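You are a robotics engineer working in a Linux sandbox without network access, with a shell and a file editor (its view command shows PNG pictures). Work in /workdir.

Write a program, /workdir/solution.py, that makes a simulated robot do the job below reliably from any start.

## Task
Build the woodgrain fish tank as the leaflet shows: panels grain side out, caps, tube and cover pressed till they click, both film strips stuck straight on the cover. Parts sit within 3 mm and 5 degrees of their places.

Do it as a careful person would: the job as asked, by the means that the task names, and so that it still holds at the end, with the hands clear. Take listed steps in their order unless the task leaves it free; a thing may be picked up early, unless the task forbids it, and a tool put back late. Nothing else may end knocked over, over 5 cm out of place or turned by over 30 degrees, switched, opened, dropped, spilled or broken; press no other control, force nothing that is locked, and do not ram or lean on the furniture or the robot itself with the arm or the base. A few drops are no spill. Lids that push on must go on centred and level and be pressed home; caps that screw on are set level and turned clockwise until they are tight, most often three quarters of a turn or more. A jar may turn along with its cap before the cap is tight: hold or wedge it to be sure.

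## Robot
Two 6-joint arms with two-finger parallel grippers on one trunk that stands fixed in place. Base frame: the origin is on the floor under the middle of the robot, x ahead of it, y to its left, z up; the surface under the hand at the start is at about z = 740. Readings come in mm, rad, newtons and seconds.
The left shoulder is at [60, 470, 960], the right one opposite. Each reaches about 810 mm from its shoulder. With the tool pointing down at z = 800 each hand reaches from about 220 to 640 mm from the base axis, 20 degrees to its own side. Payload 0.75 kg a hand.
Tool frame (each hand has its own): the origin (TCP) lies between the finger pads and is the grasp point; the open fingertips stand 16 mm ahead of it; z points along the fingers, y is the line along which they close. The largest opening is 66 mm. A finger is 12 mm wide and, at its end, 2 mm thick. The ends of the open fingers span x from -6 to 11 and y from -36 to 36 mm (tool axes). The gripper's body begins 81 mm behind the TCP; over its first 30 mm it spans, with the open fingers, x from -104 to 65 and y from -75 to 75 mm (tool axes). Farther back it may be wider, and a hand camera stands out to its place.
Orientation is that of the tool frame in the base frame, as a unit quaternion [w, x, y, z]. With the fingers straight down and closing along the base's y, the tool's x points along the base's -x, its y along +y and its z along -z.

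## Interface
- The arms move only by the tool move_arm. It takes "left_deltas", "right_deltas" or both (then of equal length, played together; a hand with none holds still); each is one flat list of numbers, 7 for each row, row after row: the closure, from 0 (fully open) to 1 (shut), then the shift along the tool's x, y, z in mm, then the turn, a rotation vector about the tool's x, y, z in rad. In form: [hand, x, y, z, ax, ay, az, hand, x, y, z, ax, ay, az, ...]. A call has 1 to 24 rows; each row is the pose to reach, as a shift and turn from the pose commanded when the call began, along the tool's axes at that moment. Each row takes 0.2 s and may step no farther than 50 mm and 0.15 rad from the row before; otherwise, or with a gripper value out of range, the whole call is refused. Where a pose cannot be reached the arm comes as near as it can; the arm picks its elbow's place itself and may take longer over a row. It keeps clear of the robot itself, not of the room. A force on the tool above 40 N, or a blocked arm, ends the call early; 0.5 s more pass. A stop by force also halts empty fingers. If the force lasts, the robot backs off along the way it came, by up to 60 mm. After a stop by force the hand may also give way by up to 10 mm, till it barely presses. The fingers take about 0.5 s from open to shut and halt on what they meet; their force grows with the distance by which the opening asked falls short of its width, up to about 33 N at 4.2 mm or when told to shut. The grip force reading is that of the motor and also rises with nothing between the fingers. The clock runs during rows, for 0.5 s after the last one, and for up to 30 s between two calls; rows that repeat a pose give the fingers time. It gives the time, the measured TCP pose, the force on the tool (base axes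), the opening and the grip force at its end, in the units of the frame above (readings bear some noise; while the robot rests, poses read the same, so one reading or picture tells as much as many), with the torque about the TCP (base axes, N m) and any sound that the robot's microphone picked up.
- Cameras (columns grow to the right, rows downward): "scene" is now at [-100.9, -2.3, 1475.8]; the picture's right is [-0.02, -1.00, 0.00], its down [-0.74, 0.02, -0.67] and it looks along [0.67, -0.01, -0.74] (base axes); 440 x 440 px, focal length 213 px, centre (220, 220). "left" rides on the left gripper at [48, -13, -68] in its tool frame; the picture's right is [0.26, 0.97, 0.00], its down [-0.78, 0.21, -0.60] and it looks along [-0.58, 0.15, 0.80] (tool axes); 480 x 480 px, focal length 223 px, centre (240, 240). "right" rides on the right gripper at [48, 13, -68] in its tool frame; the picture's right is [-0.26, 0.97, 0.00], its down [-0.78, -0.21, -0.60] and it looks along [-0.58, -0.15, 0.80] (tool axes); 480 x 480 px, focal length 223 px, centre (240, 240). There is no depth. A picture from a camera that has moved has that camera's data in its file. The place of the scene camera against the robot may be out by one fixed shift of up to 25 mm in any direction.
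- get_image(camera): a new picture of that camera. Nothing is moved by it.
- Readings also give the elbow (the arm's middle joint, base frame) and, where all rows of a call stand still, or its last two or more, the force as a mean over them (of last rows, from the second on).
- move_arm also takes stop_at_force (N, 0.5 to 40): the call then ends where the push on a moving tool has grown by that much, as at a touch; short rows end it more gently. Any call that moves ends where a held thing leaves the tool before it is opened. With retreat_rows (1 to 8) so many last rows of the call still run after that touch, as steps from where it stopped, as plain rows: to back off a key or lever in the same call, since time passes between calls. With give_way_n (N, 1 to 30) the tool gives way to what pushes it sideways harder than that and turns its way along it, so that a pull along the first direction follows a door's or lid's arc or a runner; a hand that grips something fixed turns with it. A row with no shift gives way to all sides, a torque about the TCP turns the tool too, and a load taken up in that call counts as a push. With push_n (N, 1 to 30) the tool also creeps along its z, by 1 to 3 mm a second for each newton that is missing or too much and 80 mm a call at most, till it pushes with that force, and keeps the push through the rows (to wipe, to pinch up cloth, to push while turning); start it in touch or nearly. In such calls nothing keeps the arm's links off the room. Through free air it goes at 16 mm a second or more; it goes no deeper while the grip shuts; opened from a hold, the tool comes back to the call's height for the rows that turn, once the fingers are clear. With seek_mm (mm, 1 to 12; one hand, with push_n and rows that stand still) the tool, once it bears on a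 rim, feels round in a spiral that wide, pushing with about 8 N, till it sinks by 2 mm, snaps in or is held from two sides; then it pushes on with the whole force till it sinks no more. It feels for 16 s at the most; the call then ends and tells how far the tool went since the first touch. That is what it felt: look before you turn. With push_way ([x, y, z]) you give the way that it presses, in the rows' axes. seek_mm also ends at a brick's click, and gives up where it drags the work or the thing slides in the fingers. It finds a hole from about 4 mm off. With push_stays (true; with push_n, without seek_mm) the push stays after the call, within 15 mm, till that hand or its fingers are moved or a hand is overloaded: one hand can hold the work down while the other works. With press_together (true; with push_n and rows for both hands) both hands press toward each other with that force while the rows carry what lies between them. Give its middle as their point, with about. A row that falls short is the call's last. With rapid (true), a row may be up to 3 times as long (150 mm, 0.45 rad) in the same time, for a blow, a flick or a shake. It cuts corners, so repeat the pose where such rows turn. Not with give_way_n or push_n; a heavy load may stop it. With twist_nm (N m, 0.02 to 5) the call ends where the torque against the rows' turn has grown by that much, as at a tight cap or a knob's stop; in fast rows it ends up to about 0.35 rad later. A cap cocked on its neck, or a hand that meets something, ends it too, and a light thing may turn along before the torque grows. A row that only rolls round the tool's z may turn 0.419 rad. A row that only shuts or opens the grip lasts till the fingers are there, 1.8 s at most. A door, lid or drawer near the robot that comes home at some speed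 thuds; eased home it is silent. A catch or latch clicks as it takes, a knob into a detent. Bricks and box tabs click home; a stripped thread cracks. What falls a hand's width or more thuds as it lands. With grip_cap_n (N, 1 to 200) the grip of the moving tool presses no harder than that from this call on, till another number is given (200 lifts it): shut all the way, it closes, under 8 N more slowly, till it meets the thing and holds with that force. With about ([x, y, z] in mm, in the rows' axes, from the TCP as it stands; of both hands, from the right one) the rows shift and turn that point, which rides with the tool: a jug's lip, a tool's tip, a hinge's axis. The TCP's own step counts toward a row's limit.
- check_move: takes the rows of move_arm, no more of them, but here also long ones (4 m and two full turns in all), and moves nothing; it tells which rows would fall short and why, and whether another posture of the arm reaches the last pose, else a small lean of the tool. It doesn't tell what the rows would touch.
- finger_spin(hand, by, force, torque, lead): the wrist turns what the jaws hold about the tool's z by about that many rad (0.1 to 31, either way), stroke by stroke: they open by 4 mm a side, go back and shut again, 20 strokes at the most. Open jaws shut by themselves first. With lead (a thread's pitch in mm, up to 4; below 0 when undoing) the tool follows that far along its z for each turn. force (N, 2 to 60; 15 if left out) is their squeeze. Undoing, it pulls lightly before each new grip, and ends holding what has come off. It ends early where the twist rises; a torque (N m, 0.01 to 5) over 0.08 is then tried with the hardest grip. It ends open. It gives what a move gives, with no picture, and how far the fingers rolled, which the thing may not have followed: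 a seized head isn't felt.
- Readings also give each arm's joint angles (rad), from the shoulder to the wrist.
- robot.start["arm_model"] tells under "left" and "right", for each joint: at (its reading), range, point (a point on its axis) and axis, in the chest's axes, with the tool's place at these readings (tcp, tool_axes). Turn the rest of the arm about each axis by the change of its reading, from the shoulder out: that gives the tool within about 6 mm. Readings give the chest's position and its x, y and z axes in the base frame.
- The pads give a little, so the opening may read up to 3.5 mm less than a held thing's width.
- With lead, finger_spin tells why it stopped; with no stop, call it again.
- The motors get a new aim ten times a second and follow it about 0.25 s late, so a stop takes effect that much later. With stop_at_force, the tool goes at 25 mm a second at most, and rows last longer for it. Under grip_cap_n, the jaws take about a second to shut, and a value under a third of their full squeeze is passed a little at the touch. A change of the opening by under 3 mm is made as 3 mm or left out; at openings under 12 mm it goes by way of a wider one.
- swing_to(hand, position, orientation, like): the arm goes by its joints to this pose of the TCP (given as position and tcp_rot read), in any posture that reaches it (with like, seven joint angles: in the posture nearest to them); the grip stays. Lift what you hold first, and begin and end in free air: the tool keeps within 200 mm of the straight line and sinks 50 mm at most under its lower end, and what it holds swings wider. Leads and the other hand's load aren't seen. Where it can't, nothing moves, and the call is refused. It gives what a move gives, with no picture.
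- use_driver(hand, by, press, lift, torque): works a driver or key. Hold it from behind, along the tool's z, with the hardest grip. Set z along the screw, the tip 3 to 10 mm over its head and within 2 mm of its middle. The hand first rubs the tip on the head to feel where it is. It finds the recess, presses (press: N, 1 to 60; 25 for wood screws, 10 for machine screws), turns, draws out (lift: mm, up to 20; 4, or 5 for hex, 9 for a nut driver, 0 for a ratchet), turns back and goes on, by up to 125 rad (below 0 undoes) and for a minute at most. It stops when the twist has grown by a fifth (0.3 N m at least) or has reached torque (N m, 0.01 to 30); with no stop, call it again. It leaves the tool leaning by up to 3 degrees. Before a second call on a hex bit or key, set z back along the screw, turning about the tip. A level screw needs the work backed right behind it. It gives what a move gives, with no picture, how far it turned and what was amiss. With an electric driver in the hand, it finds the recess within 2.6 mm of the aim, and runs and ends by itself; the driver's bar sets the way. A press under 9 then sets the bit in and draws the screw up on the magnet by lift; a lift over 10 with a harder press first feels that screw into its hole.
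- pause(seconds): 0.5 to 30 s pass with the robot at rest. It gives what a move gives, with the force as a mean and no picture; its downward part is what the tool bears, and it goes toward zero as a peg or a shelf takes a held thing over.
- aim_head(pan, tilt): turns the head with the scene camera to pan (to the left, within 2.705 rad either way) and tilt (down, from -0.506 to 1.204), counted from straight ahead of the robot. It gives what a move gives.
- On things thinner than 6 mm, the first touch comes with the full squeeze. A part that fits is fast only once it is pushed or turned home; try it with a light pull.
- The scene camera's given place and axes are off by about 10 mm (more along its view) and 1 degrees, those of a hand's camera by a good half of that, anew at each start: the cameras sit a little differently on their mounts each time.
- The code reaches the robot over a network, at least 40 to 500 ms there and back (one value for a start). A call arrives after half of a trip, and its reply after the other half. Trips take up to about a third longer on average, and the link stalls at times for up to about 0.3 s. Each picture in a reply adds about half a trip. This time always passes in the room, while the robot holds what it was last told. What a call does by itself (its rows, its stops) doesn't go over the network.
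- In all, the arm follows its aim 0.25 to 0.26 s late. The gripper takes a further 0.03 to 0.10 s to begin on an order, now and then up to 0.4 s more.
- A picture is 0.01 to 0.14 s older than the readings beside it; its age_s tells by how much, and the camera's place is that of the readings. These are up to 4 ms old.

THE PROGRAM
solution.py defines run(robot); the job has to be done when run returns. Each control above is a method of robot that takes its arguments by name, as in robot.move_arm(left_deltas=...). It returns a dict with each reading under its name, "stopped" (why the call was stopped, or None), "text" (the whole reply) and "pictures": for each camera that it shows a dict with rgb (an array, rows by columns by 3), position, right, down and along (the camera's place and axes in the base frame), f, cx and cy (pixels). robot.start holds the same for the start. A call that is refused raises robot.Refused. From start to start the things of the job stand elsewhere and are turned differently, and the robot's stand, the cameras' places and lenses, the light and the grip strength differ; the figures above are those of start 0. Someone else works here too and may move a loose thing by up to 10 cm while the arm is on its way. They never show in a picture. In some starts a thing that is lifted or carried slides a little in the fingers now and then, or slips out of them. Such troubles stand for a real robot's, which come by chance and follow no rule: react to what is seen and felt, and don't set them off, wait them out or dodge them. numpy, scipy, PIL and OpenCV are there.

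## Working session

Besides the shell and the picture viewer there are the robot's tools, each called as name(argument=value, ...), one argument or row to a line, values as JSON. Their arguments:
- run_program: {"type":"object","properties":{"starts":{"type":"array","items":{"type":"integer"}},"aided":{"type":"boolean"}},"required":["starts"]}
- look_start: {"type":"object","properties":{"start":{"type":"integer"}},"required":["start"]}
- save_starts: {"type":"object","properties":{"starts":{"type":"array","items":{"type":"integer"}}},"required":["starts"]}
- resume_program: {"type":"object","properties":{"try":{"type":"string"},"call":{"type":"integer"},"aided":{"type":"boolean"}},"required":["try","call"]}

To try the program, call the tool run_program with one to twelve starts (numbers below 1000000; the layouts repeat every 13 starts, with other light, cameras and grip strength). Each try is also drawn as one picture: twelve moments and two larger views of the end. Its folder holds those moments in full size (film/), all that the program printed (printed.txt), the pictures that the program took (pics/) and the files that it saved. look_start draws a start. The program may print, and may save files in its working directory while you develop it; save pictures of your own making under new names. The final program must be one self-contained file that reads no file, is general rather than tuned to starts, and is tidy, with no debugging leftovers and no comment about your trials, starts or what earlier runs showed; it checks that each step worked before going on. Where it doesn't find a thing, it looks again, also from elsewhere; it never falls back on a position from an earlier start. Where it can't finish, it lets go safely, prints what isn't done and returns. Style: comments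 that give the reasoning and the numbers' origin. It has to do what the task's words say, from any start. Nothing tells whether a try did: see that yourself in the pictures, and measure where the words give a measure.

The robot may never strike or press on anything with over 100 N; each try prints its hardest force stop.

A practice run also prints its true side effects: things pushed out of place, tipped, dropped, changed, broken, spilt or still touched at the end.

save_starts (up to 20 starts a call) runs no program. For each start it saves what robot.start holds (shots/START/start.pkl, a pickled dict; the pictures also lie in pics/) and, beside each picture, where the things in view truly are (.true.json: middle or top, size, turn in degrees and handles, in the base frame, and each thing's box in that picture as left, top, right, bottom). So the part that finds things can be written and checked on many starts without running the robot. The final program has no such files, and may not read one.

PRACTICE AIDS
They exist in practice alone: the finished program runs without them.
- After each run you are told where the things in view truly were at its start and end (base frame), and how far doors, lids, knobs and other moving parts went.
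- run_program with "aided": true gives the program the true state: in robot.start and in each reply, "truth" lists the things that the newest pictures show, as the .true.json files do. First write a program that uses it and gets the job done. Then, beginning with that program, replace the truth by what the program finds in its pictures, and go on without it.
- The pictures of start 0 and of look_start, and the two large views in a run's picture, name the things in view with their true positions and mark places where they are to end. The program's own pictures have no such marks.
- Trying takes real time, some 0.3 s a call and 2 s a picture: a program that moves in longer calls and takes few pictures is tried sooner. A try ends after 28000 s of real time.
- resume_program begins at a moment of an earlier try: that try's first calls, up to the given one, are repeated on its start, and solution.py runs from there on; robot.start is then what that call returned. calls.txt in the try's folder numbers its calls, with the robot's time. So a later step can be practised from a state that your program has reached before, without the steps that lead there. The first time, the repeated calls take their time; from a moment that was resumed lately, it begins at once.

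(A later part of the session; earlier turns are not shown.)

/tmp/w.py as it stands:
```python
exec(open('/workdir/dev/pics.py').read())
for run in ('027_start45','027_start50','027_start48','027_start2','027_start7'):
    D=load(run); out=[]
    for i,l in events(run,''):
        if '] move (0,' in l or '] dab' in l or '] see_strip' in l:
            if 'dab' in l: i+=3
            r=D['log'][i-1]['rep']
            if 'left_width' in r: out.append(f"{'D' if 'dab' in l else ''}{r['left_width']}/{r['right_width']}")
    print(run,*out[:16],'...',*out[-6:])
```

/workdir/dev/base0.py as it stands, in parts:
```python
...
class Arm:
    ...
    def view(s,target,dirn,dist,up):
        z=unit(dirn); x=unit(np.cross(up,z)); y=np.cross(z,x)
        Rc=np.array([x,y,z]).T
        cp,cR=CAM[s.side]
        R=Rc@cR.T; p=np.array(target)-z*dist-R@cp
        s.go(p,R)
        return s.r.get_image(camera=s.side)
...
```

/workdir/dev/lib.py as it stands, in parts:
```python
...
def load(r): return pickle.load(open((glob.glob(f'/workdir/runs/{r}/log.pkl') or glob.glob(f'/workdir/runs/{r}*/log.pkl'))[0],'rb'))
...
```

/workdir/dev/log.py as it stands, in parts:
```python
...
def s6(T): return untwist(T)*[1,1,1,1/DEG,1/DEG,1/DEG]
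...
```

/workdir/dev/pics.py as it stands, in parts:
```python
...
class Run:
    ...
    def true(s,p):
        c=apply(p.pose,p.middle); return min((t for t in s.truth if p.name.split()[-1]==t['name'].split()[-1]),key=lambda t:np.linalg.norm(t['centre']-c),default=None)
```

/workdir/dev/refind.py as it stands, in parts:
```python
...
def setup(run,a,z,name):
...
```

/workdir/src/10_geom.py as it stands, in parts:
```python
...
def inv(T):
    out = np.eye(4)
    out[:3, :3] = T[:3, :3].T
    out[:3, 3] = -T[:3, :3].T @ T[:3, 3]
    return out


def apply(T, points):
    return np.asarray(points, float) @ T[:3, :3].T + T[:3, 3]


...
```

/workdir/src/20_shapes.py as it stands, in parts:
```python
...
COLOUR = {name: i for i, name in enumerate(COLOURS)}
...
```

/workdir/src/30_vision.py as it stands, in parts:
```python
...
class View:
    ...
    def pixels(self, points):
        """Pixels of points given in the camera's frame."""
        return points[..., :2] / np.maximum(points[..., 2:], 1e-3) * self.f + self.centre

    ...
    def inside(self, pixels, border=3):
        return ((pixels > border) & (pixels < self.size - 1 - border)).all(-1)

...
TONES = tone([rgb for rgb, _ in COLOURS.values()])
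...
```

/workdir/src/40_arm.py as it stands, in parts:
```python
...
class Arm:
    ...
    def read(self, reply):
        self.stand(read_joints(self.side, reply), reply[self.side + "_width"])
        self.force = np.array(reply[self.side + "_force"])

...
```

View /workdir/v/a.png

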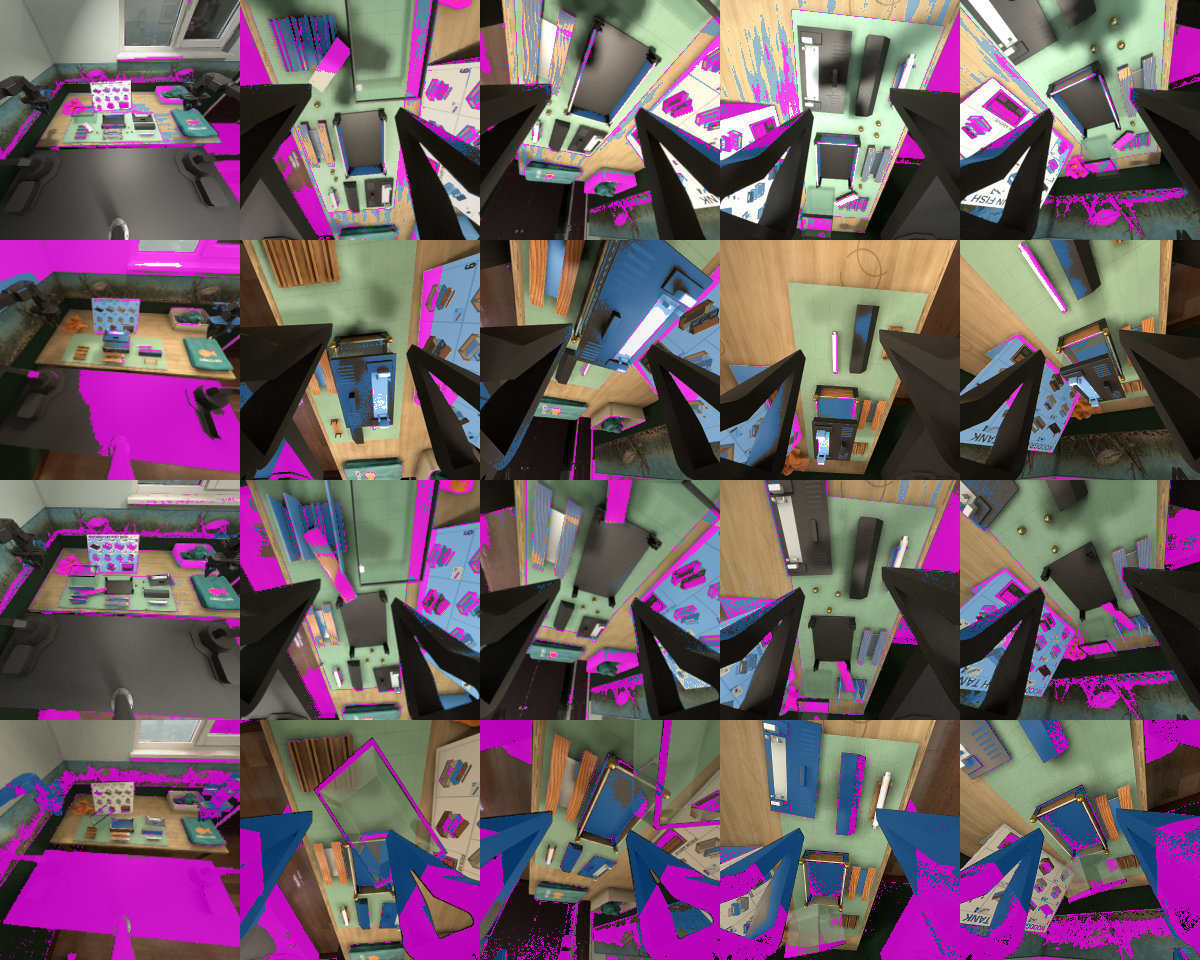

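```bash
cd /workdir && python - <<'E'
import json,glob
for s in (0,1,3,4):
    f=glob.glob(f'shots/{s}/pics/*scene*.true.json') or glob.glob(f'shots/{s}/*scene*.true.json')
    T=json.load(open(f[0])); T=T if isinstance(T,list) else T.get('things',T)
    print(s,[(t['name'][:14],t['centre'],t.get('size'),t['yaw']) for t in T if any(k in t['name'] for k in ('leaf','easel','sheet','instr','rest'))])
E
cat > /tmp/t.py <<'E'
_n=__name__; __name__='x'; exec(open('/workdir/dev/refind.py').read())
for run,a,z,name,X in (('038_start119',144,155,'short',[[-25,233,22],[0,258,22],[-50,208,22]]),('038_start122',450,461,'tube',[[48,-256,16]]),('038_start123',166,177,'short',[[-48,236,22],[-28,260,22]]),('038_start124',59,69,'long',[[-35,186,22],[-55,238,25],[-15,135,15]])):
    R,S,p=setup(run,a,z,name); print(run,'leaflet',s6(R.b.leaflet.local))
    for s in S:
        u=s.view.pixels(apply(inv(s.view.camera.local),np.array(X,float)))
        if s.view.inside(u).all():
            i=np.rint(u/2).astype(int); print('  ',*[f"{s.rgb[int(q[1]),int(q[0])]} {s.tones[j[1],j[0]].round(2).tolist()}" for q,j in zip(u,i)])
print({k:TONES[COLOUR[k]].round(2).tolist() for k in ('pale','pale side','white','grain','grain side','table','wood')})
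E
python /tmp/t.py 2>&1 | sed 's/\([0-9]\.[0-9][0-9]\)[0-9]*/\1/g'
```

```text
0 []
1 []
3 []
4 [('wooden tube re', [335.0, -200.0, 761.0], [100.0, 36.0, 25.0], -90.0)]
038_start119 leaflet [333.6  30.1  -9.   -0.    0.   -5. ]
   [248 245 221] [5.32, -0.03, 0.23] [245 241 216] [5.31, -0.02, 0.24] [246 244 223] [5.32, -0.04, 0.21]
   [228 212 178] [5.37, 0.04, 0.3] [101  91  71] [4.6, 0.1, 0.4] [229 219 194] [5.42, -0.03, 0.21]
   [255 255 237] [5.24, -0.03, 0.19] [255 254 233] [5.24, -0.02, 0.21] [254 253 237] [5.24, -0.02, 0.18]
   [255 245 207] [5.3, 0.06, 0.34] [255 245 207] [5.3, 0.05, 0.34] [255 244 208] [5.3, 0.05, 0.33]
038_start122 leaflet [333.6  30.1  -9.    0.   -0.   -0. ]
   [247 251 231] [5.52, -0.2, 0.02]
   [59 51 45] [4.23, 0.09, 0.16]
   [235 233 230] [5.55, -0.2, -0.05]
   [255 255 253] [5.54, -0.24, -0.06]
   [255 254 247] [5.51, -0.25, -0.06]
038_start123 leaflet [333.6 -14.3  -9.    0.   -0.    5. ]
   [191 114  60] [4.97, 0.97, 1.13] [155  84  33] [4.97, 0.92, 1.08]
   [143  74  33] [4.87, 1.04, 1.09] [163  95  54] [5.04, 0.9, 0.92]
   [179  99  47] [4.87, 1.01, 1.2] [202 121  64] [4.82, 1.03, 1.21]
   [166  95  47] [4.8, 1.03, 1.27] [160  89  38] [4.76, 1.06, 1.3]
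038_start124 leaflet [333.6  56.7  -9.    0.    0.    0. ]
   [195 123  71] [4.84, 1.03, 1.15] [205 134  81] [4.81, 1.03, 1.11] [174 102  43] [4.9, 0.98, 1.17]
   [199 147 109] [5.26, 0.63, 0.64] [192 133  89] [5.14, 0.8, 0.81] [155 101  64] [4.89, 0.9, 0.92]
   [156  92  47] [4.72, 1.05, 1.17] [157  92  47] [4.74, 1.06, 1.13] [170 103  53] [4.77, 1.05, 1.19]
   [137  80  36] [4.68, 1.07, 1.26] [152  91  47] [4.73, 1.07, 1.25] [141  82  36] [4.78, 1.04, 1.21]
{'pale': [5.39, 0.13, 0.33], 'pale side': [4.79, 0.17, 0.42], 'white': [5.39, -0.02, 0.11], 'grain': [5.05, 0.9, 0.96], 'grain side': [4.29, 0.9, 1.1], 'table': [5.04, 0.31, 0.6], 'wood': [4.52, 0.6, 0.72]}
```

```bash
cd /workdir && ls && wc -l src/*.py && cat dev/mk.sh && cat /tmp/rf.sh
```

```text
bak
dev
exp
pics
runs
shots
solution.py
src
start0
t.py
t2.py
tr.py
v
   150 src/10_geom.py
    75 src/20_shapes.py
   140 src/25_parts.py
   375 src/30_vision.py
   228 src/40_arm.py
   175 src/45_bench.py
   219 src/50_find.py
   233 src/55_plan.py
   179 src/60_skills.py
   166 src/65_handle.py
   316 src/70_build.py
   261 src/75_film.py
    43 src/80_job.py
  2560 total
#!/bin/bash
# mk.sh [experiment file]: development build; mk.sh final: the finished program
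cd /workdir
if [ "$1" = final ]; then cat src/*.py > solution.py; else cat src/*.py dev/log.py "$@" > solution.py; echo 'run=spied(run)' >> solution.py; fi
python3 -c "compile(open('solution.py').read(),'solution.py','exec')" && wc -l solution.py
cd /workdir
( python dev/refind.py 038_start119 144 155 short v; python dev/refind.py 038_start121 112 122 short v; python dev/refind.py 038_start122 450 461 tube v ) > /tmp/o1 2>&1 &
( python dev/refind.py 038_start123 166 177 short v;  python dev/refind.py 038_start124 59 69 long v; python dev/refind.py 038_start125 342 353 tank v ) > /tmp/o2 2>&1; wait; cat /tmp/o1 /tmp/o2
python -c "
import cv2,numpy as np
cv2.imwrite('/workdir/v/a.png',np.vstack([cv2.imread(f'/tmp/row_{s}.png') for s in (119,122,124,125)]))"
```

```bash
cd /workdir && cat src/20_shapes.py src/25_parts.py
```

```text
# ----------------------------------------------------------------------------
# Shapes: every thing is a few convex pieces, which serve both to predict its
# edges in a picture and to keep the hands off it.
# ----------------------------------------------------------------------------

# Each surface's median RGB in pictures balanced on the board, and the spread of its hue.
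COLOURS = {
    "table": ((175, 153, 106), 0.1), "board": ((145, 180, 140), 0.1),
    "dark": ((80, 79, 70), 0.1), "dark side": ((33, 34, 28), 0.15),
    "grain": ((220, 150, 90), 0.25), "grain side": ((100, 66, 33), 0.3),
    "pale": ((230, 218, 177), 0.08), "pale side": ((125, 116, 88), 0.08),
    "wood": ((110, 84, 55), 0.2), "white": ((212, 214, 197), 0.1), "silver": ((195, 203, 188), 0.08),
    "gold": ((112, 104, 40), 0.28),
    # Against these two no edge is sought: it couldn't be told from their own.
    "print": ((212, 214, 197), 0.1), "unknown": ((128, 128, 128), 9.0),
}
COLOUR = {name: i for i, name in enumerate(COLOURS)}
MATERIAL = np.array([COLOUR[name.split()[0]] for name in COLOURS])


class Piece:
    """A convex solid. `paint` is a colour's name or gives one for a face's normal."""

    def __init__(self, points, paint, creases=False, edges=True, glass=False):
        hull = ConvexHull(np.asarray(points, float))
        planes, face = np.unique(hull.equations.round(4) + 0.0, axis=0, return_inverse=True)
        self.points, self.triangles = hull.points[hull.vertices], hull.points[hull.simplices]
        self.normals, self.offsets = planes[:, :3], planes[:, 3]
        self.colours = np.array([COLOUR[paint(n) if callable(paint) else paint] for n in self.normals])
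        self.creases, self.glass = creases, glass
        found = [(*np.delete(hull.simplices[i], k), face[i], face[j])
                 for i, others in enumerate(hull.neighbors) for k, j in enumerate(others)
                 if edges and not glass and i < j and face[i] != face[j]]
        found = np.array(found, int).reshape(-1, 4)
        self.ends, self.faces = hull.points[found[:, :2]], found[:, 2:]


def box(xs, ys, zs, paint, bevel=0.0, **options):
    corners = np.array(list(itertools.product(xs, ys, zs)), float)
    if bevel:
        inward = bevel * np.sign(corners.mean(0) - corners)
        corners = np.vstack([corners + inward * (1 - axis) for axis in np.eye(3)])
    return Piece(corners, paint, **options)


def lathe(profile, paint, frame=np.eye(4), sides=20, **options):
    """A solid of revolution about z from (radius, height) pairs."""
    angles = np.arange(sides) * 2 * np.pi / sides
    points = [(r * np.cos(a), r * np.sin(a), z) for r, z in profile for a in angles]
    return Piece(apply(frame, points), paint, **options)


def skin(pieces, spacing):
    """Points all over the pieces' surfaces, their corners among them."""
    points = []
    for a, b, c in np.concatenate([piece.triangles for piece in pieces]):
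        n = int(np.linalg.norm([a - b, b - c, c - a], axis=1).max() / spacing) + 1
        i, j = np.triu_indices(n + 1)
        points.append(a + np.outer(j / n, b - a) + np.outer(i / n, c - b))
    points = np.vstack([piece.points for piece in pieces] + points)
    return points[np.unique(np.rint(points / spacing), axis=0, return_index=True)[1]]


def span(half, middle=0.0):
    return middle - half, middle + half


def lit(top, side):
    """The light comes from above, so upright faces are darker."""
    return lambda normal: top if normal[2] > 0.5 else side


BLACK = lit("dark", "dark side")


# A thing's frame: the origin under its middle, x away from the robot and y to the
# left when it stands as in the leaflet. Outer sizes are the kit's and the task's;
# the details were measured in close pictures.

def finger_shape(sign):
    """A finger, from its gripping face: the blade as it looks, its end at its full 2 mm, and the root."""
    blade = [(x, y, 13.5) for x in (-0.4, 9.9) for y in (0.1, 0.4)]
    blade += [(-22, 5.9, -48.1), (-22, 25, -48.1), (19.5, 6.2, -36.1), (19.5, 23.3, -36.1)]
    root = [(x, y, z) for x, z in ((19, -34), (26, -42), (28, -50), (25, -58), (-23, -45), (-25, -90), (18, -90))
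            for y in (4.5, 24.5 if z > -40 else 29)]
    return [Piece(np.array(blade) * [1, sign, 1], "dark side"),
            box((-0.4, 9.9), (0, 2 * sign), (0, 13.5), "unknown", glass=True),
            Piece(np.array(root) * [1, sign, 1], "unknown", edges=False)]


def palm_shape(side):
    """The fingers' rail, the motor, the block on the back, the camera and the wrist."""
    blocks = (((-30, 29), span(75), (-118, -81)), ((-27, 30), span(20), (-165, -118)),
              ((-104, -27), span(42), (-152, -100)), ((38, 65), span(12, -14 * SIDE[side]), (-88, -63)))
    return [box(*block, "unknown", edges=False) for block in blocks] + [
        lathe([(44, -235), (44, -150)], "unknown", sides=8, edges=False)]


def forearm_shape():
    """From the wrist back to the elbow."""
    return [lathe([(42, -FOREARM), (42, 0)], "unknown", sides=8, edges=False)]


BOARD = np.array([170.0, 430.0])  # half sizes of the green board
TABLE = -9.0  # the table's top, from the board's


def board_shape():
    return [box(span(BOARD[0]), span(BOARD[1]), (TABLE, 0), lit("board", "table"), creases=True)]


def table_shape():
    """The table, as far as it matters round the board."""
    return [box((-190, 430), (-600, 520), (-50, TABLE), "table", edges=False)]


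def platform_shape():
    """What the arms stand on, in the base frame; check_move refuses poses up to x = 182 and z = 836."""
    return [box((-300, 195), span(700), (600, 850), "unknown", glass=True)]


def leaflet_shape():
    """It leans on its stand like a tent."""
    return [Piece([(x, y, z) for x, z in ((-96, 0), (0, 265), (96, 0)) for y in span(210)], "print", edges=False)]


RACK_SLOTS = (-57, -19, 19, 57)


def rack_shape():
    return [box(span(72), span(50), (0, 8), "wood", edges=False)] + [
        box(span(2.5, x + side), span(50), (8, 18), "wood", edges=False) for x in RACK_SLOTS for side in (-5, 5)]


def block_shape():
    return [box(span(40), span(60), (0, 23.5), "unknown", edges=False)]


def rest_shape():
    return [box(span(18), span(50), (0, 8), "wood", edges=False)] + [
        box(span(4, x), span(4, y), (8, 25), "wood", edges=False) for x in (-13, 13) for y in (-44, 44)]


FOLD, TAB = 66.0, 22.0  # where a film strip's end bends, and its length from there
DROOP = -6.5  # degrees by which the ends are bent where they overhang the block


def strip_shape(bend):
    """Its grained face. The ends are bent up by so many degrees."""
    end = apply(shift(y=FOLD) @ turn(0, bend * DEG), list(itertools.product(span(13.5), (0, TAB), (0.2, 0.5))))
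    return [box(span(13.5), span(FOLD), (0.2, 0.5), "grain"), Piece(end, "grain"), Piece(end * [1, -1, 1], "grain")]


def panel_shape(length):
    """The grain faces -x."""
    def paint(normal):
        return "pale" if normal[2] > 0.5 else "grain side" if normal[0] < -0.5 else "pale side"
    return [box(span(2), span(length / 2), (0, 40), paint, creases=True)]


POSTS = [(67.5 * sx, 107.5 * sy) for sx in (1, -1) for sy in (1, -1)]
FLOOR, POST_TOP = 8.0, 48.0


def plinth_shape():
    """A floor and four posts, each with a peg and with two grooves, 6 mm wide and deep."""
    pieces = [box(span(75), span(115), (0, FLOOR), BLACK, 1.0)]
    for x, y in POSTS:
        for xs, ys in ((span(6), span(6)), ((-6, -3), (-12, 6)), ((3, 6), (-12, 6)),
                       ((-12, 6), (-6, -3)), ((-12, 6), (3, 6))):
            pieces.append(box(x + np.sign(x) * np.array(xs), y + np.sign(y) * np.array(ys),
                              (FLOOR - 1, POST_TOP), BLACK, 1.0))
        pieces.append(lathe([(2.9, 47), (2.9, 55), (2, 56)], BLACK, shift(x, y), 12))
    return pieces


def tank_shape():
    """Only the black rim shows reliably; the glass is there to be kept clear of."""
    walls = [wall for s in (-1, 1) for wall in (((s * 60, s * 57), span(100)), (span(60), (s * 100, s * 97)))]
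    return ([box(*wall, (110, 120), "dark side") for wall in walls]
            + [box(*wall, (0, 110), "unknown", glass=True) for wall in walls])


HANDLE, PADS, LAMP = -30.0, 30.0, 35.0  # their places behind the hood's middle


def hood_shape():
    """Lip, plate, handle and reflector; at each end a pad for the cover, a socket and a clip."""
    pieces = [box(span(56), span(96), (0, 5), "dark side", edges=False),
              box(span(62), span(102), (4.2, 9), BLACK, 1.2),
              box(span(5.8, HANDLE), span(21.8), (8, 26.7), BLACK, 1.0),
              box(span(16, PADS), span(66), (8, 9.3), "silver")]
    for s in (-1, 1):
        pieces += [box(span(24, PADS), (s * 69, s * 92), (9, 13), "dark", edges=False),
                   box(span(11, LAMP), (s * 69, s * 78), (12, 31), lit("white", "unknown"), 0.5)]
        pieces += [box(span(2.5, LAMP + x), span(3, s * 58), (8, 25), "unknown", edges=False) for x in span(10.5)]
    return pieces


def cover_shape():
    outline = ((28, 0), (28, 30), (-6, 30), (-28, 8), (-28, 0))
    return [Piece([(x, y, z) for x, z in outline for y in span(95)], BLACK, creases=True)]


def tube_shape():
    """Its origin is the middle of its axis."""
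    return [lathe([(radius, first), (radius, last)], paint, turn(0, np.pi / 2), 24)
            for radius, first, last, paint in ((7.75, -58, 58, "white"), (8, 58, 68, "unknown"), (8, -68, -58, "unknown"))]


def cap_shape():
    dome = [(7.6 * np.cos(a), 12 + 7.2 * np.sin(a)) for a in np.array([0, 20, 40, 60, 80]) * DEG]
    return [lathe([(7.1, 0), (7.6, 0.5), *dome], "gold")]
```

```bash
cd /workdir && cat src/50_find.py
```

```text
# ----------------------------------------------------------------------------
# Finding things anew, by colour. This gives a pose to a few millimetres, near
# enough for the edges to take over.
# ----------------------------------------------------------------------------

CAST = 0.4  # how far a camera's colour cast may shift a hue


def likeness(tones, colour, slack=0.0):
    """From 0 to 1. Shade and glare change a surface's brightness by a factor of about 1.6."""
    miss = tones - TONES[colour]
    return np.exp(-0.5 * ((miss[..., 0] / 0.5) ** 2 + (miss[..., 1:] ** 2).sum(-1) / (SPREADS[colour] + slack) ** 2))


def find_board(bench, view):
    """The board is the green rectangle of its size on the table (z = 740 by the task)."""
    cell, height = 5.0, 740 - TABLE
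    x, y = np.meshgrid(np.arange(100, 900, cell), np.arange(-750, 750, cell), indexing="ij")
    size = np.rint(2 * BOARD / cell).astype(int)

    def within(values, more):
        return ndimage.uniform_filter(values, size + more) * np.prod(size + more)

    options = []
    for yaw in np.arange(-15, 16, 1.5) * DEG:
        frame = shift(500, 0, height) @ turn(2, yaw) @ shift(-500)
        tones = tone(view.colours(view.pixels(apply(inv(view.camera.pose) @ frame, np.stack([x, y, 0 * x], -1)))))
        green = likeness(tones, COLOUR["board"], CAST) - likeness(tones, COLOUR["table"], CAST)
        # The rim counts most: the middle is covered with things, and the table shows all round.
        score = 2 * within(green, 0) - 0.8 * within(green, -12) - within(green, 10)
        best = np.unravel_index(score.argmax(), score.shape)
        options.append((score[best], frame @ shift(x[best], y[best])))
    bench.board.put(None, max(options, key=lambda option: option[0])[1], [30, 30, 4, 0.2, 0.2, 2])


class Sight:
    """A view kept for later, pinned to the board, with what the known things should show in it."""

    STEP = 2

    def __init__(self, bench, view):
        self.view = copy.copy(view)
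        self.view.camera = next(bench.viewpoints)
        self.view.camera.put(view.camera, np.eye(4), np.zeros(6))
        self.view.camera.hand_to(bench.board)
        self.view.hands = [(piece, inv(view.camera.pose) @ body.pose)
                           for body in bench.solids() if body.hand for piece in body.pieces]
        self.grid = np.stack(np.meshgrid(*[np.arange(0.0, view.size, self.STEP)] * 2), -1)
        self.predict(bench)
        tones = tone(view.colours(self.grid))
        plain = np.isfinite(self.depth) & np.isin(self.colour, [COLOUR["board"], COLOUR["table"]])
        self.tones = tones - np.median((tones - TONES[self.colour])[plain], 0)

    def predict(self, bench):
        self.depth, self.colour = np.full(self.grid.shape[:2], np.inf), np.zeros(self.grid.shape[:2], int)
        self.draw(self.view.hands)
        for body in bench.solids():
            if not body.hand:
                self.add(body)

    def add(self, body):
        self.draw([(piece, inv(self.view.camera.pose) @ body.pose) for piece in body.pieces])

    def draw(self, placed):
        depth, colour = (a.reshape(self.depth.shape) for a in cast(self.view, placed, self.grid.reshape(-1, 2)))
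        self.depth, self.colour = np.minimum(depth, self.depth), np.where(depth < self.depth, colour, self.colour)

    def votes(self, colours):
        """Per pixel: 1 for one of these colours that no known thing accounts for, -0.5 for any other."""
        match = np.max([likeness(self.tones, colour) for colour in colours], 0)
        known = np.maximum(likeness(self.tones, self.colour), likeness(self.tones, COLOUR["table"]))
        return np.where(match > 0.08, match > 2 * known, -0.5)

    def gather(self, votes, points, radius):
        """The votes for points (in the board's frame) on a thing of that radius. Hidden points
        get none, and a thing that would be under 24 pixels across gets fewer."""
        points = apply(inv(self.view.camera.local), points)
        pixels, depth = self.view.pixels(points), np.maximum(points[..., 2], 1)
        u, v = np.moveaxis(np.clip(np.rint(pixels / self.STEP), 0, len(votes) - 1).astype(int), -1, 0)
        weight = np.minimum(radius * self.view.f / depth / 12, 1) ** 3
        return votes[v, u] * weight * (self.view.inside(pixels) & (self.depth[v, u] > depth - 6))


def settle(part, pose):
    """A large thing that reaches over the board's edge tips till it lies as low as it can."""
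    if part.small:
        return pose
    x, y, z = apply(pose, part.skin).T
    levers = np.stack([np.ones_like(x), y - pose[1, 3], pose[0, 3] - x], 1)
    rise, about_x, about_y = linprog([1, 0, 0], -levers, z - ground(x, y), bounds=[span(-TABLE), span(0.15), span(0.15)]).x
    return shift(*pose[:3, 3]) @ twist([0, 0, rise, about_x, about_y, 0]) @ shift(*-pose[:3, 3]) @ pose


class Poll:
    """The votes of all sights on where a part's surface is."""

    def __init__(self, part, sights):
        shown = {body: [piece for piece in body.pieces if not piece.glass] for body in part.group}
        colours = {colour for pieces in shown.values() for piece in pieces for colour in piece.colours} - {COLOUR["unknown"]}
        self.part, self.votes = part, {sight: sight.votes(colours) for sight in sights}
        self.points = np.vstack([apply(inv(part.pose) @ body.pose, skin(pieces, max(part.radius / 12, 3)))
                                 for body, pieces in shown.items()])
        if part.small:  # its outline is blurred into what lies round it, so only its core counts
            self.points = part.middle + 0.65 * (self.points - part.middle)

    def at(self, places):
        return sum(sight.gather(votes, places, self.part.radius) for sight, votes in self.votes.items())


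def likely_poses(poll):
    """The poses at rest in which the part's surface gathers most votes: for each
    of the best few places, a list of the ways in which it may lie there."""
    part, points = poll.part, poll.points
    cell = float(np.clip(part.radius / 30, 3, 10))
    x, y = np.meshgrid(np.arange(-190, 430, cell), np.arange(-600, 520, cell), indexing="ij")
    floor = part.world.floor(x, y) if part.small else ground(x, y)

    @functools.lru_cache(None)
    def layer(level):
        return poll.at(np.stack([x, y, floor + level * cell], -1)).astype(np.float32)

    rim = int(1.5 * part.radius / cell) + 2
    totals = np.zeros((len(part.rests), *np.add(x.shape, 2 * rim)), np.float32)
    for rest, total in zip(part.rests, totals):
        for i, j, level in np.rint(apply(rest, points) / cell).astype(int):
            total[rim - i:rim - i + x.shape[0], rim - j:rim - j + x.shape[1]] += layer(level)
    totals = totals[:, rim:-rim, rim:-rim] / len(points)
    best = totals.max(0)
    for _ in range(4):
        near = np.hypot(x - x.flat[best.argmax()], y - y.flat[best.argmax()]) < 10 + part.radius / 2
        places, scores = np.stack([x[near], y[near], floor[near]], 1), totals[:, near]
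        poses = []
        for k in np.argsort(-scores.max(1)):
            pose = shift(*places[scores[k].argmax()]) @ part.rests[k]
            if scores[k].max() > scores.max() - 0.6 and all(np.trace(pose[:3, :3].T @ other[:3, :3]) < 2.6 for other in poses):
                poses.append(pose)
        yield [settle(part, pose) for pose in poses[:9]]
        best[near] = -np.inf


def tumbled_poses(poll, pose):
    """The likeliest poses near this one for a long part that has fallen on or against something. For each
    way in which it may have rolled, a cloud of guesses is drawn ever tighter round those with most votes."""
    part, options = poll.part, []
    place = shift(*apply(pose, part.middle)) @ turn(2, np.arctan2(-pose[0, 1], pose[1, 1]))
    for end, roll in itertools.product((0, 180), range(0, 360, 15)):
        rolled = turn(2, end * DEG) @ turn(1, roll * DEG) @ shift(*-part.middle)
        points, best = apply(rolled, poll.points[::2]), np.array([[0, 0, 8, 0, 0, 0]] * 10)
        for reach in np.geomspace(15, 1.5, 6):
            jitter = part.world.random.normal(size=(150, 6)) * reach * [1, 1, 0.7, 0.5 * DEG, 0, 0.5 * DEG]
            guesses = np.vstack([best, np.tile(best, (15, 1)) + jitter])
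            scores = poll.at(np.array([apply(place @ twist(guess), points) for guess in guesses])).mean(1)
            best = guesses[np.argsort(-scores)[:10]]
        options.append((scores.max(), place @ twist(best.mean(0)) @ rolled))
    return [pose for _, pose in sorted(options, key=lambda option: -option[0])[:12]]


def fallen_pose(part):
    """Where the part would be if it had dropped straight down from where it last was, as back into its holder."""
    room, pose = Room(standing(part.world, part)), part.pose
    fall = next((z for z in range(0, 400, 2) if not room.admits(shift(z=-z) @ pose, part.skin, -1.5)), 2) - 2
    return inv(part.world.board.pose) @ shift(z=-fall) @ pose


def tally(supports):
    """The share of found edge points among several supports, and their number."""
    shares, counts = np.array([(0, 0), *supports], float).T
    return shares @ counts / max(counts.sum(), 1), counts.sum()


def try_poses(part, poses, sights):
    """Fits the part's edges from each pose and keeps the best, if the sights bear it out."""
    bench, group, results = part.world, part.group, []
    saved = bench.save()
    part.mark(True)
    sigmas = [3, 3, 0.7, 0.5, 0.5, 20] if part.small else [5, 5, 3, 2.5, 2.5, 4]
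    for pose in poses:
        bench.restore(saved)
        part.put(bench.board, pose, sigmas, inv(pose) @ shift(*apply(pose, part.middle)))
        views = sorted((sight.view for sight in sights), key=lambda view: -len(bench.marks(view, group).owner))
        for view in views[:4]:
            bench.fit(view, group)
        # Only edges that fit to half a pixel tell similar poses apart; in doubt, a thing rather stands than lies.
        (close, _), (share, count) = (tally(support for view in views[:4] for support in bench.support(view, group, within).values())
                                      for within in (0.55, 1.2))
        results.append((close + 0.05 * pose[2, 2], share, count, bench.save(), views[4:]))
    _, share, count, fitted, unused = max(results, key=lambda result: result[0])
    bench.restore(fitted)
    # The leaflet's foot and its pictures can pass for a part, but nothing lies under it.
    leaflet = Room([(piece, shift(z=-20) @ bench.leaflet.pose) for piece in bench.leaflet.pieces])
    part.mark(share > 0.72 and count > 12 and leaflet.admits(part.pose, part.skin, -5))
    bench.restore(fitted if part.found else saved)
    for view in unused if part.found else ():
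        bench.fit(view, group)
    return part.found


def find(part, sights):
    """Tries the part under where it last was, if that is known, and then wherever its colour shows."""
    def options():
        known = not part.small and not np.allclose(part.local, np.eye(4))
        firsts = [fallen_pose(part)] if known else []
        yield from ([pose] for pose in firsts)
        for poses in likely_poses(poll):
            firsts.append(poses[0])
            yield poses
        yield from (tumbled_poses(poll, pose) for pose in firsts[:3] if known)

    poll = Poll(part, sights)
    if part is part.world.leaflet:
        # It only has to be kept clear of; its colour places it well enough for that.
        part.put(part.world.board, next(likely_poses(poll))[0], np.zeros(6))
        part.mark(True)
    else:
        any(try_poses(part, poses, sights) for poses in options())
    for sight, body in itertools.product(sights, part.group if part.found else ()):
        sight.add(body)
```

```bash
cd /workdir && cat src/30_vision.py
```

```text
# ----------------------------------------------------------------------------
# One Kalman filter holds all that is uncertain: the errors of the arms'
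# readings, the cameras' mounts and the pose of each thing on what carries it.
# Pictures update it through the things' edges. So whatever one picture shows
# together is known well against each other, whatever the readings' errors are.
# ----------------------------------------------------------------------------

class Node:
    """A frame that rides on its parent, with six states for the error of its pose."""

    size, found = 6, True

    def __init__(self, world, name, parent=None, local=np.eye(4), pieces=()):
        self.world, self.name, self.parent, self.pieces = world, name, parent, list(pieces)
        self.local = local.copy()
        self.states = world.enrol(self)

    @property
    def pose(self):
        return self.local if self.parent is None else self.parent.pose @ self.local

    def gain(self):
        """The frame's twist in the base for a change of each state."""
        G = np.zeros((6, len(self.world.cov))) if self.parent is None else self.parent.gain()
        G[:, self.states] = adjoint(self.pose)[:, :self.size]
        return G

    def nudge(self, change):
        self.local = self.local @ twist(change)

    def doubt(self, sigmas, about=np.eye(4)):
        """It may have moved by about so much (mm and degrees, in a frame on it)."""
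        root = adjoint(about) * sigmas * [1, 1, 1, DEG, DEG, DEG]
        self.world.cov[self.states, self.states] += root @ root.T

    def put(self, parent, local, sigmas, about=np.eye(4)):
        """Starts anew from a pose on a parent."""
        self.parent, self.local = parent, local.copy()
        self.world.cov[self.states, :] = self.world.cov[:, self.states] = 0
        self.doubt(sigmas, about)

    def hand_to(self, parent):
        """Changes the carrier, keeping the pose and all that is known of it."""
        F = np.eye(len(self.world.cov))
        F[self.states] = np.linalg.solve(adjoint(self.pose), self.gain() - parent.gain())
        self.parent, self.local = parent, inv(parent.pose) @ self.pose
        self.world.cov = F @ self.world.cov @ F.T

    @property
    def hand(self):
        """The tool that carries it, if any."""
        return self if isinstance(self, Tool) else self.parent and self.parent.hand

    def rides_on(self, other):
        return self is other or (self.parent is not None and self.parent.rides_on(other))


class Fixture(Node):
    """A frame whose pose on its parent is known exactly."""

    size = 0

    def nudge(self, change):
        pass


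class Tool(Node):
    """The true tool frame: the read joint angles plus errors in three groups.

    Six fixed offsets, four sags in proportion to the weight's lever about a
    joint, and six loose angles (play, load) that are renewed as the arm moves.
    The offsets' 0.04 rad each add up to the 2 to 6 degrees that the robot is said to be off."""

    size = 16
    LOOSE = np.array([1.5, 1.5, 2.5, 3, 3, 3.5]) * 1e-3

    def __init__(self, world, side):
        stand = Node(world, side + " shoulder", None, shift(*shoulder(side)))
        stand.doubt([2, 2, 2, 0.4, 0.4, 0])
        super().__init__(world, side + " hand", stand)
        self.side, self.joints, self.local = side, np.zeros(6), np.zeros(self.size)
        self.weights = self.basis(self.joints)
        world.cov[self.states, self.states] = np.diag(np.r_[np.full(6, 0.04), np.full(4, 0.01), self.LOOSE] ** 2)

    def basis(self, q):
        levers = -jacobian(self.side, q, apply(forward(self.side, q), [0, 0, -110]))[2]
        return np.hstack([np.eye(6), np.diag(levers / [1, 500, 300, 100, 100, 1])[:, 1:5], np.eye(6)])

    @property
    def origin(self):
        return self.parent.pose @ shift(*-shoulder(self.side))

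    @property
    def angles(self):
        return self.joints + self.weights @ self.local

    @property
    def pose(self):
        return self.origin @ forward(self.side, self.angles)

    def gain(self):
        G = self.parent.gain()
        G[:, self.states] = jacobian(self.side, self.angles, np.zeros(3)) @ self.weights
        return G

    def nudge(self, change):
        self.local = self.local + change

    def loosen(self, share):
        """Lets so much of what is known of each loose angle lapse."""
        loose = np.arange(self.states.stop - 6, self.states.stop)
        keep = np.sqrt(1 - np.clip(share, 0, 1)) * np.ones(6)
        cov = self.world.cov
        cov[loose, :] *= keep[:, None]
        cov[:, loose] *= keep
        cov[loose, loose] += (1 - keep ** 2) * self.LOOSE ** 2
        self.local = self.local * np.r_[np.ones(self.size - 6), keep]

    def moved_to(self, q):
        self.loosen(1 - np.exp(-np.abs(q - self.joints).max() / 0.3))
        self.joints, self.weights = q, self.basis(q)


class View:
    """A picture and the camera's node."""

    def __init__(self, picture, camera):
        self.camera, self.f = camera, picture["f"]
        self.centre = np.array([picture["cx"], picture["cy"]]) - 0.5
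        self.image = cv2.GaussianBlur(picture["rgb"].astype(np.float32), (0, 0), 0.6)
        self.size = len(self.image)
        self.hands = None  # for a view that is kept: the hands' pieces, where they were in it

    def pixels(self, points):
        """Pixels of points given in the camera's frame."""
        return points[..., :2] / np.maximum(points[..., 2:], 1e-3) * self.f + self.centre

    def rays(self, pixels):
        flat = (pixels - self.centre) / self.f
        return np.concatenate([flat, np.ones_like(flat[..., :1])], -1)

    def inside(self, pixels, border=3):
        return ((pixels > border) & (pixels < self.size - 1 - border)).all(-1)

    def colours(self, pixels):
        grid = pixels.astype(np.float32)
        return cv2.remap(self.image, grid[..., 0], grid[..., 1], cv2.INTER_LINEAR, borderMode=cv2.BORDER_REPLICATE)


# Log RGB to brightness and two hues. The hues weigh more, as shadows leave them alone.
OPPONENT = np.array([[1 / 3, 1 / 3, 1 / 3], [2.5, -2.5, 0], [0.75, 0.75, -1.5]])


def tone(rgb):
    return np.log(np.asarray(rgb, np.float32) + 12) @ OPPONENT.T


TONES = tone([rgb for rgb, _ in COLOURS.values()])
SPREADS = np.array([spread for _, spread in COLOURS.values()])


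def cast(view, placed, pixels):
    """Depth and colour of the first piece on the ray of each pixel."""
    rays = view.rays(pixels)
    depth, colour = np.full(len(rays), np.inf), np.full(len(rays), COLOUR["unknown"])
    for piece, T in placed:
        corners = apply(T, piece.points)
        if piece.glass or corners[:, 2].max() < 5:
            continue
        near = np.arange(len(rays))
        if corners[:, 2].min() > 5:
            spots = view.pixels(corners)
            (left, top), (right, bottom) = spots.min(0), spots.max(0)
            u, v = pixels.T
            near = np.flatnonzero((u >= left) & (u <= right) & (v >= top) & (v <= bottom))
        if not len(near):
            continue
        normals = piece.normals @ T[:3, :3].T
        slope = rays[near] @ normals.T + 1e-12
        reach = (normals @ T[:3, 3] - piece.offsets) / slope
        entries = np.where(slope < 0, reach, -np.inf)
        enter, leave = entries.max(1), np.where(slope > 0, reach, np.inf).min(1)
        hit = (enter < leave) & (enter > 0) & (enter < depth[near])
        depth[near[hit]] = enter[hit]
        colour[near[hit]] = piece.colours[entries[hit].argmax(1)]
    return depth, colour


class Marks:
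    """Points on the edges that a view should show, with the change of tone across each."""

    def __init__(self, view, bodies, others, spacing):
        to_camera = inv(view.camera.pose)
        frames = {body: to_camera @ body.pose for body in [*bodies, *others]}
        ends, owner = [np.zeros((0, 2, 3))], [np.zeros(0, int)]
        for i, body in enumerate(bodies):
            eye = inv(frames[body])[:3, 3]
            for piece in body.pieces:
                front = (piece.normals @ eye + piece.offsets > 0)[piece.faces]
                shown = front.any(1) if piece.creases else front[:, 0] != front[:, 1]
                ends.append(apply(frames[body], piece.ends[shown]))
                owner.append(np.full(shown.sum(), i))
        ends, owner = np.concatenate(ends), np.concatenate(owner)

        # Walk along the edges in fine steps and keep a point every `spacing` pixels.
        way = ends[:, 1] - ends[:, 0]
        counts = np.ceil(np.linalg.norm(way, axis=1) / 0.6).astype(int)
        edge = np.repeat(np.arange(len(ends)), counts)
        step = way[edge] / counts[edge, None]
        points = ends[edge, 0] + step * (np.arange(len(edge)) - (np.cumsum(counts) - counts)[edge] + 0.5)[:, None]
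        pixels = view.pixels(points)
        along = view.pixels(points + step) - pixels
        length = np.linalg.norm(along, axis=1) * (view.inside(pixels) & (points[:, 2] > 15))
        keep = np.flatnonzero(np.diff(np.cumsum(length) // spacing, prepend=0))
        points, pixels, along, owner = points[keep], pixels[keep], unit(along[keep]), owner[edge[keep]]
        across = along[:, ::-1] * [1, -1]

        # An edge counts where nothing hides it and no second one, nearly as strong, runs right beside it.
        probes = pixels + np.array([-1.6, -0.15, 0, 0.15, 1.6])[:, None, None] * across
        placed = [(piece, T) for body, T in frames.items() for piece in body.pieces] + (view.hands or [])
        depth, colour = (a.reshape(5, -1) for a in cast(view, placed, probes.reshape(-1, 2)))
        steps = np.diff(TONES[colour[[0, 1, 3, 4]]], axis=0)
        before, here, after = np.linalg.norm(steps, axis=2)
        keep = ((depth[2] > points[:, 2] - 0.7) & (here > 0.35) & (np.maximum(before, after) < 0.55 * here)
                & (colour < COLOUR["print"]).all(0))
        self.view, self.bodies = view, bodies
        self.points, self.pixels, self.along, self.across, self.owner, self.change, distinct = (
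            a[keep] for a in (points, pixels, along, across, owner, steps.sum(0), MATERIAL[colour[0]] != MATERIAL[colour[4]]))
        # Between two faces of one material, an edge may vanish with the light and a shadow pass for it.
        self.trust = np.where(distinct, 1, 0.25)
        self.sure = distinct & (np.linalg.norm(self.change * [0.4, 1, 1], axis=1) > 0.32)

    def slopes(self):
        """Pixels across the edge for a change of each state."""
        camera = self.view.camera
        pose, (x, y, z) = camera.pose, self.points.T
        a, b = self.across.T
        push = np.stack([a, b, -(a * x + b * y) / z], 1) * (self.view.f / z)[:, None] @ pose[:3, :3].T
        wrench = np.hstack([push, np.cross(apply(pose, self.points), push)])
        base = camera.gain()
        H = np.zeros((len(wrench), base.shape[1]))
        for i, body in enumerate(self.bodies):
            H[self.owner == i] = wrench[self.owner == i] @ (body.gain() - base)
        return H

    def matches(self, reach):
        """For each pixel within `reach` across each edge: the exact place of a step
        of tone that peaks there, and how well (0 to 1) it suits the expected one."""
        steps = np.arange(-reach - 2, reach + 3)
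        line = self.pixels[:, None] + steps[:, None] * self.across[:, None]
        rgb = sum(self.view.colours(line + k * self.along[:, None]) for k in (-1.3, 0, 1.3)) / 3
        way, size = unit(self.change), np.linalg.norm(self.change, axis=1)[:, None]
        level = (rgb * (way @ OPPONENT / (rgb.mean(1) + 12))[:, None]).sum(2)
        slope = level[:, 2:] - level[:, :-2]
        before, here, after = slope[:, :-2], slope[:, 1:-1], slope[:, 2:]
        place = steps[2:-2] + 0.5 * (after - before) / np.maximum(2 * here - before - after, 1e-6)
        tones = tone(rgb)
        jump = tones[:, 4:] - tones[:, :-4]
        rise = (jump * way[:, None]).sum(2)
        likeness = rise / (np.linalg.norm(jump, axis=2) + 1e-6)
        quality = np.clip((rise - 0.1) / (0.35 * size + 1e-6), 0, 1) * np.clip((likeness - 0.3) / 0.4, 0, 1)
        peak = (here > before) & (here >= after) & (here > 0.03) & self.view.inside(line[:, 2:-2], 1)
        return np.where(peak, place, 0), quality * peak


class World:
    def __init__(self):
        self.nodes, self.cov = [], np.zeros((0, 0))
        self.random = np.random.default_rng(0)

    def enrol(self, node):
        self.nodes.append(node)
        self.cov = np.pad(self.cov, (0, node.size))
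        return slice(len(self.cov) - node.size, len(self.cov))

    def save(self):
        return self.cov.copy(), [(node.parent, node.local) for node in self.nodes]

    def restore(self, saved):
        self.cov = saved[0].copy()
        for node, (parent, local) in zip(self.nodes, saved[1]):
            node.parent, node.local = parent, local

    def nudge(self, change):
        for node in self.nodes:
            node.nudge(change[node.states])

    def solids(self):
        return [node for node in self.nodes if node.pieces and node.found]

    def marks(self, view, bodies, spacing=4.0):
        return Marks(view, bodies, [body for body in self.solids() if view.hands is None or not body.hand], spacing)

    def search(self, marks, moved):
        """The change of the states that lays most edges on suitable steps of tone.

        A cloud of guesses from the filter's own spread is drawn ever tighter round
        the best ones, on scores that are blurred ever less."""
        H = marks.slopes()
        values, vectors = np.linalg.eigh(self.cov)
        root = vectors * np.sqrt(np.maximum(values, 0))
        squares, ways = np.linalg.eigh(root.T @ (H.T @ H) @ root)
        count = int(np.clip((squares > len(H)).sum(), 1, 8))
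        S, ways = np.sqrt(np.abs(squares[::-1][:count])), root @ ways[:, ::-1][:, :count]
        spread = S / np.sqrt(len(H))
        if np.linalg.norm(spread) < 1.2:
            return 0 * moved
        U = H @ ways / S
        # The few edges that lie across the many count for more: they alone fix that direction.
        weights = marks.trust * (U ** 2).sum(1) ** 0.7
        reach = int(np.clip(4 * np.linalg.norm(spread), 8, 60))
        quality, rows, before = marks.matches(reach)[1], np.arange(len(H)), (H @ moved) @ U / S
        guesses = self.random.normal(size=(1500, count)) * np.linspace(0, 1.3, 1500)[:, None]
        for blur in np.geomspace(max(spread[0] / 2.5, 1.5), 1.0, 7):
            ramp = np.arange(-int(2.5 * blur), int(2.5 * blur) + 1)
            scores = ndimage.grey_dilation(np.log(quality + 1e-4), structure=-0.5 * (ramp[None] / blur) ** 2)
            scores = np.pad(np.exp(scores), ((0, 0), (1, 1)))
            at = np.clip(np.rint(guesses @ (U * S).T).astype(int) + reach + 1, 0, 2 * reach + 2)
            total = scores[rows, at] @ weights / weights.sum() - 0.003 * ((guesses + before) ** 2).sum(1)
            best = guesses[np.argsort(-total)[:30]]
            jitter = self.random.normal(size=(600, count)) * np.minimum(blur / spread / np.sqrt(count), 0.6)
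            guesses = np.vstack([best, np.tile(best, (20, 1)) + jitter])
        return ways @ best[0]

    def fit(self, view, bodies):
        """Updates the filter from the edges of these bodies. Gives each one's support:
        the share of its expected edge points that the picture shows, and their number."""
        moved = np.zeros(len(self.cov))
        identity = np.eye(len(moved))
        information = 0 * identity
        # After a large step the marks lie beside other stretches of their edges, so the search is repeated.
        for _ in range(3):
            marks = self.marks(view, bodies, 6.0)
            if len(marks.owner) < 6:
                break
            change = self.search(marks, moved)
            small = np.abs(marks.slopes() @ change).max() < 5
            self.nudge(change)
            moved = moved + change
            if small:
                break
        for widths in ((3.0, 2.5, 2.0, 1.5), (1.5, 1.2, 1.0, 0.8), (0.8, 0.7)):
            marks = self.marks(view, bodies)
            if not len(marks.owner):
                break
            H = marks.slopes()
            place, quality = marks.matches(int(3 * widths[0]) + 1)
            change = 0 * moved
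            for width in widths:
                miss = place - (H @ change)[:, None]
                pull = quality * np.exp(-0.5 * (miss / width) ** 2)
                total = pull.sum(1)
                # Errors along an edge go together, so a point counts as if it were
                # 1.2 pixels off, not the 0.2 that its own noise would give.
                weight = marks.trust * total / (total + 0.2) / max(1.2, width) ** 2
                target = (pull * place).sum(1) / (total + 1e-9) + H @ moved
                information = H.T @ (H * weight[:, None])
                change = np.linalg.solve(identity + self.cov @ information, self.cov @ (H.T @ (weight * target))) - moved
            self.nudge(change)
            moved = moved + change
        cov = np.linalg.solve(identity + self.cov @ information, self.cov)
        self.cov = (cov + cov.T) / 2
        return self.support(view, bodies)

    def support(self, view, bodies, within=1.2):
        marks, supports = self.marks(view, bodies, within / 0.3), collections.defaultdict(lambda: (0.0, 0))
        if len(marks.owner):
            place, quality = marks.matches(int(within) + 1)
            found = ((np.abs(place) < within) & (quality > 0.3)).any(1)
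            counts = np.bincount(marks.owner, marks.sure, len(bodies))
            shares = np.bincount(marks.owner, found & marks.sure, len(bodies)) / np.maximum(counts, 1)
            supports.update(zip(bodies, zip(shares, counts)))
        return supports
```

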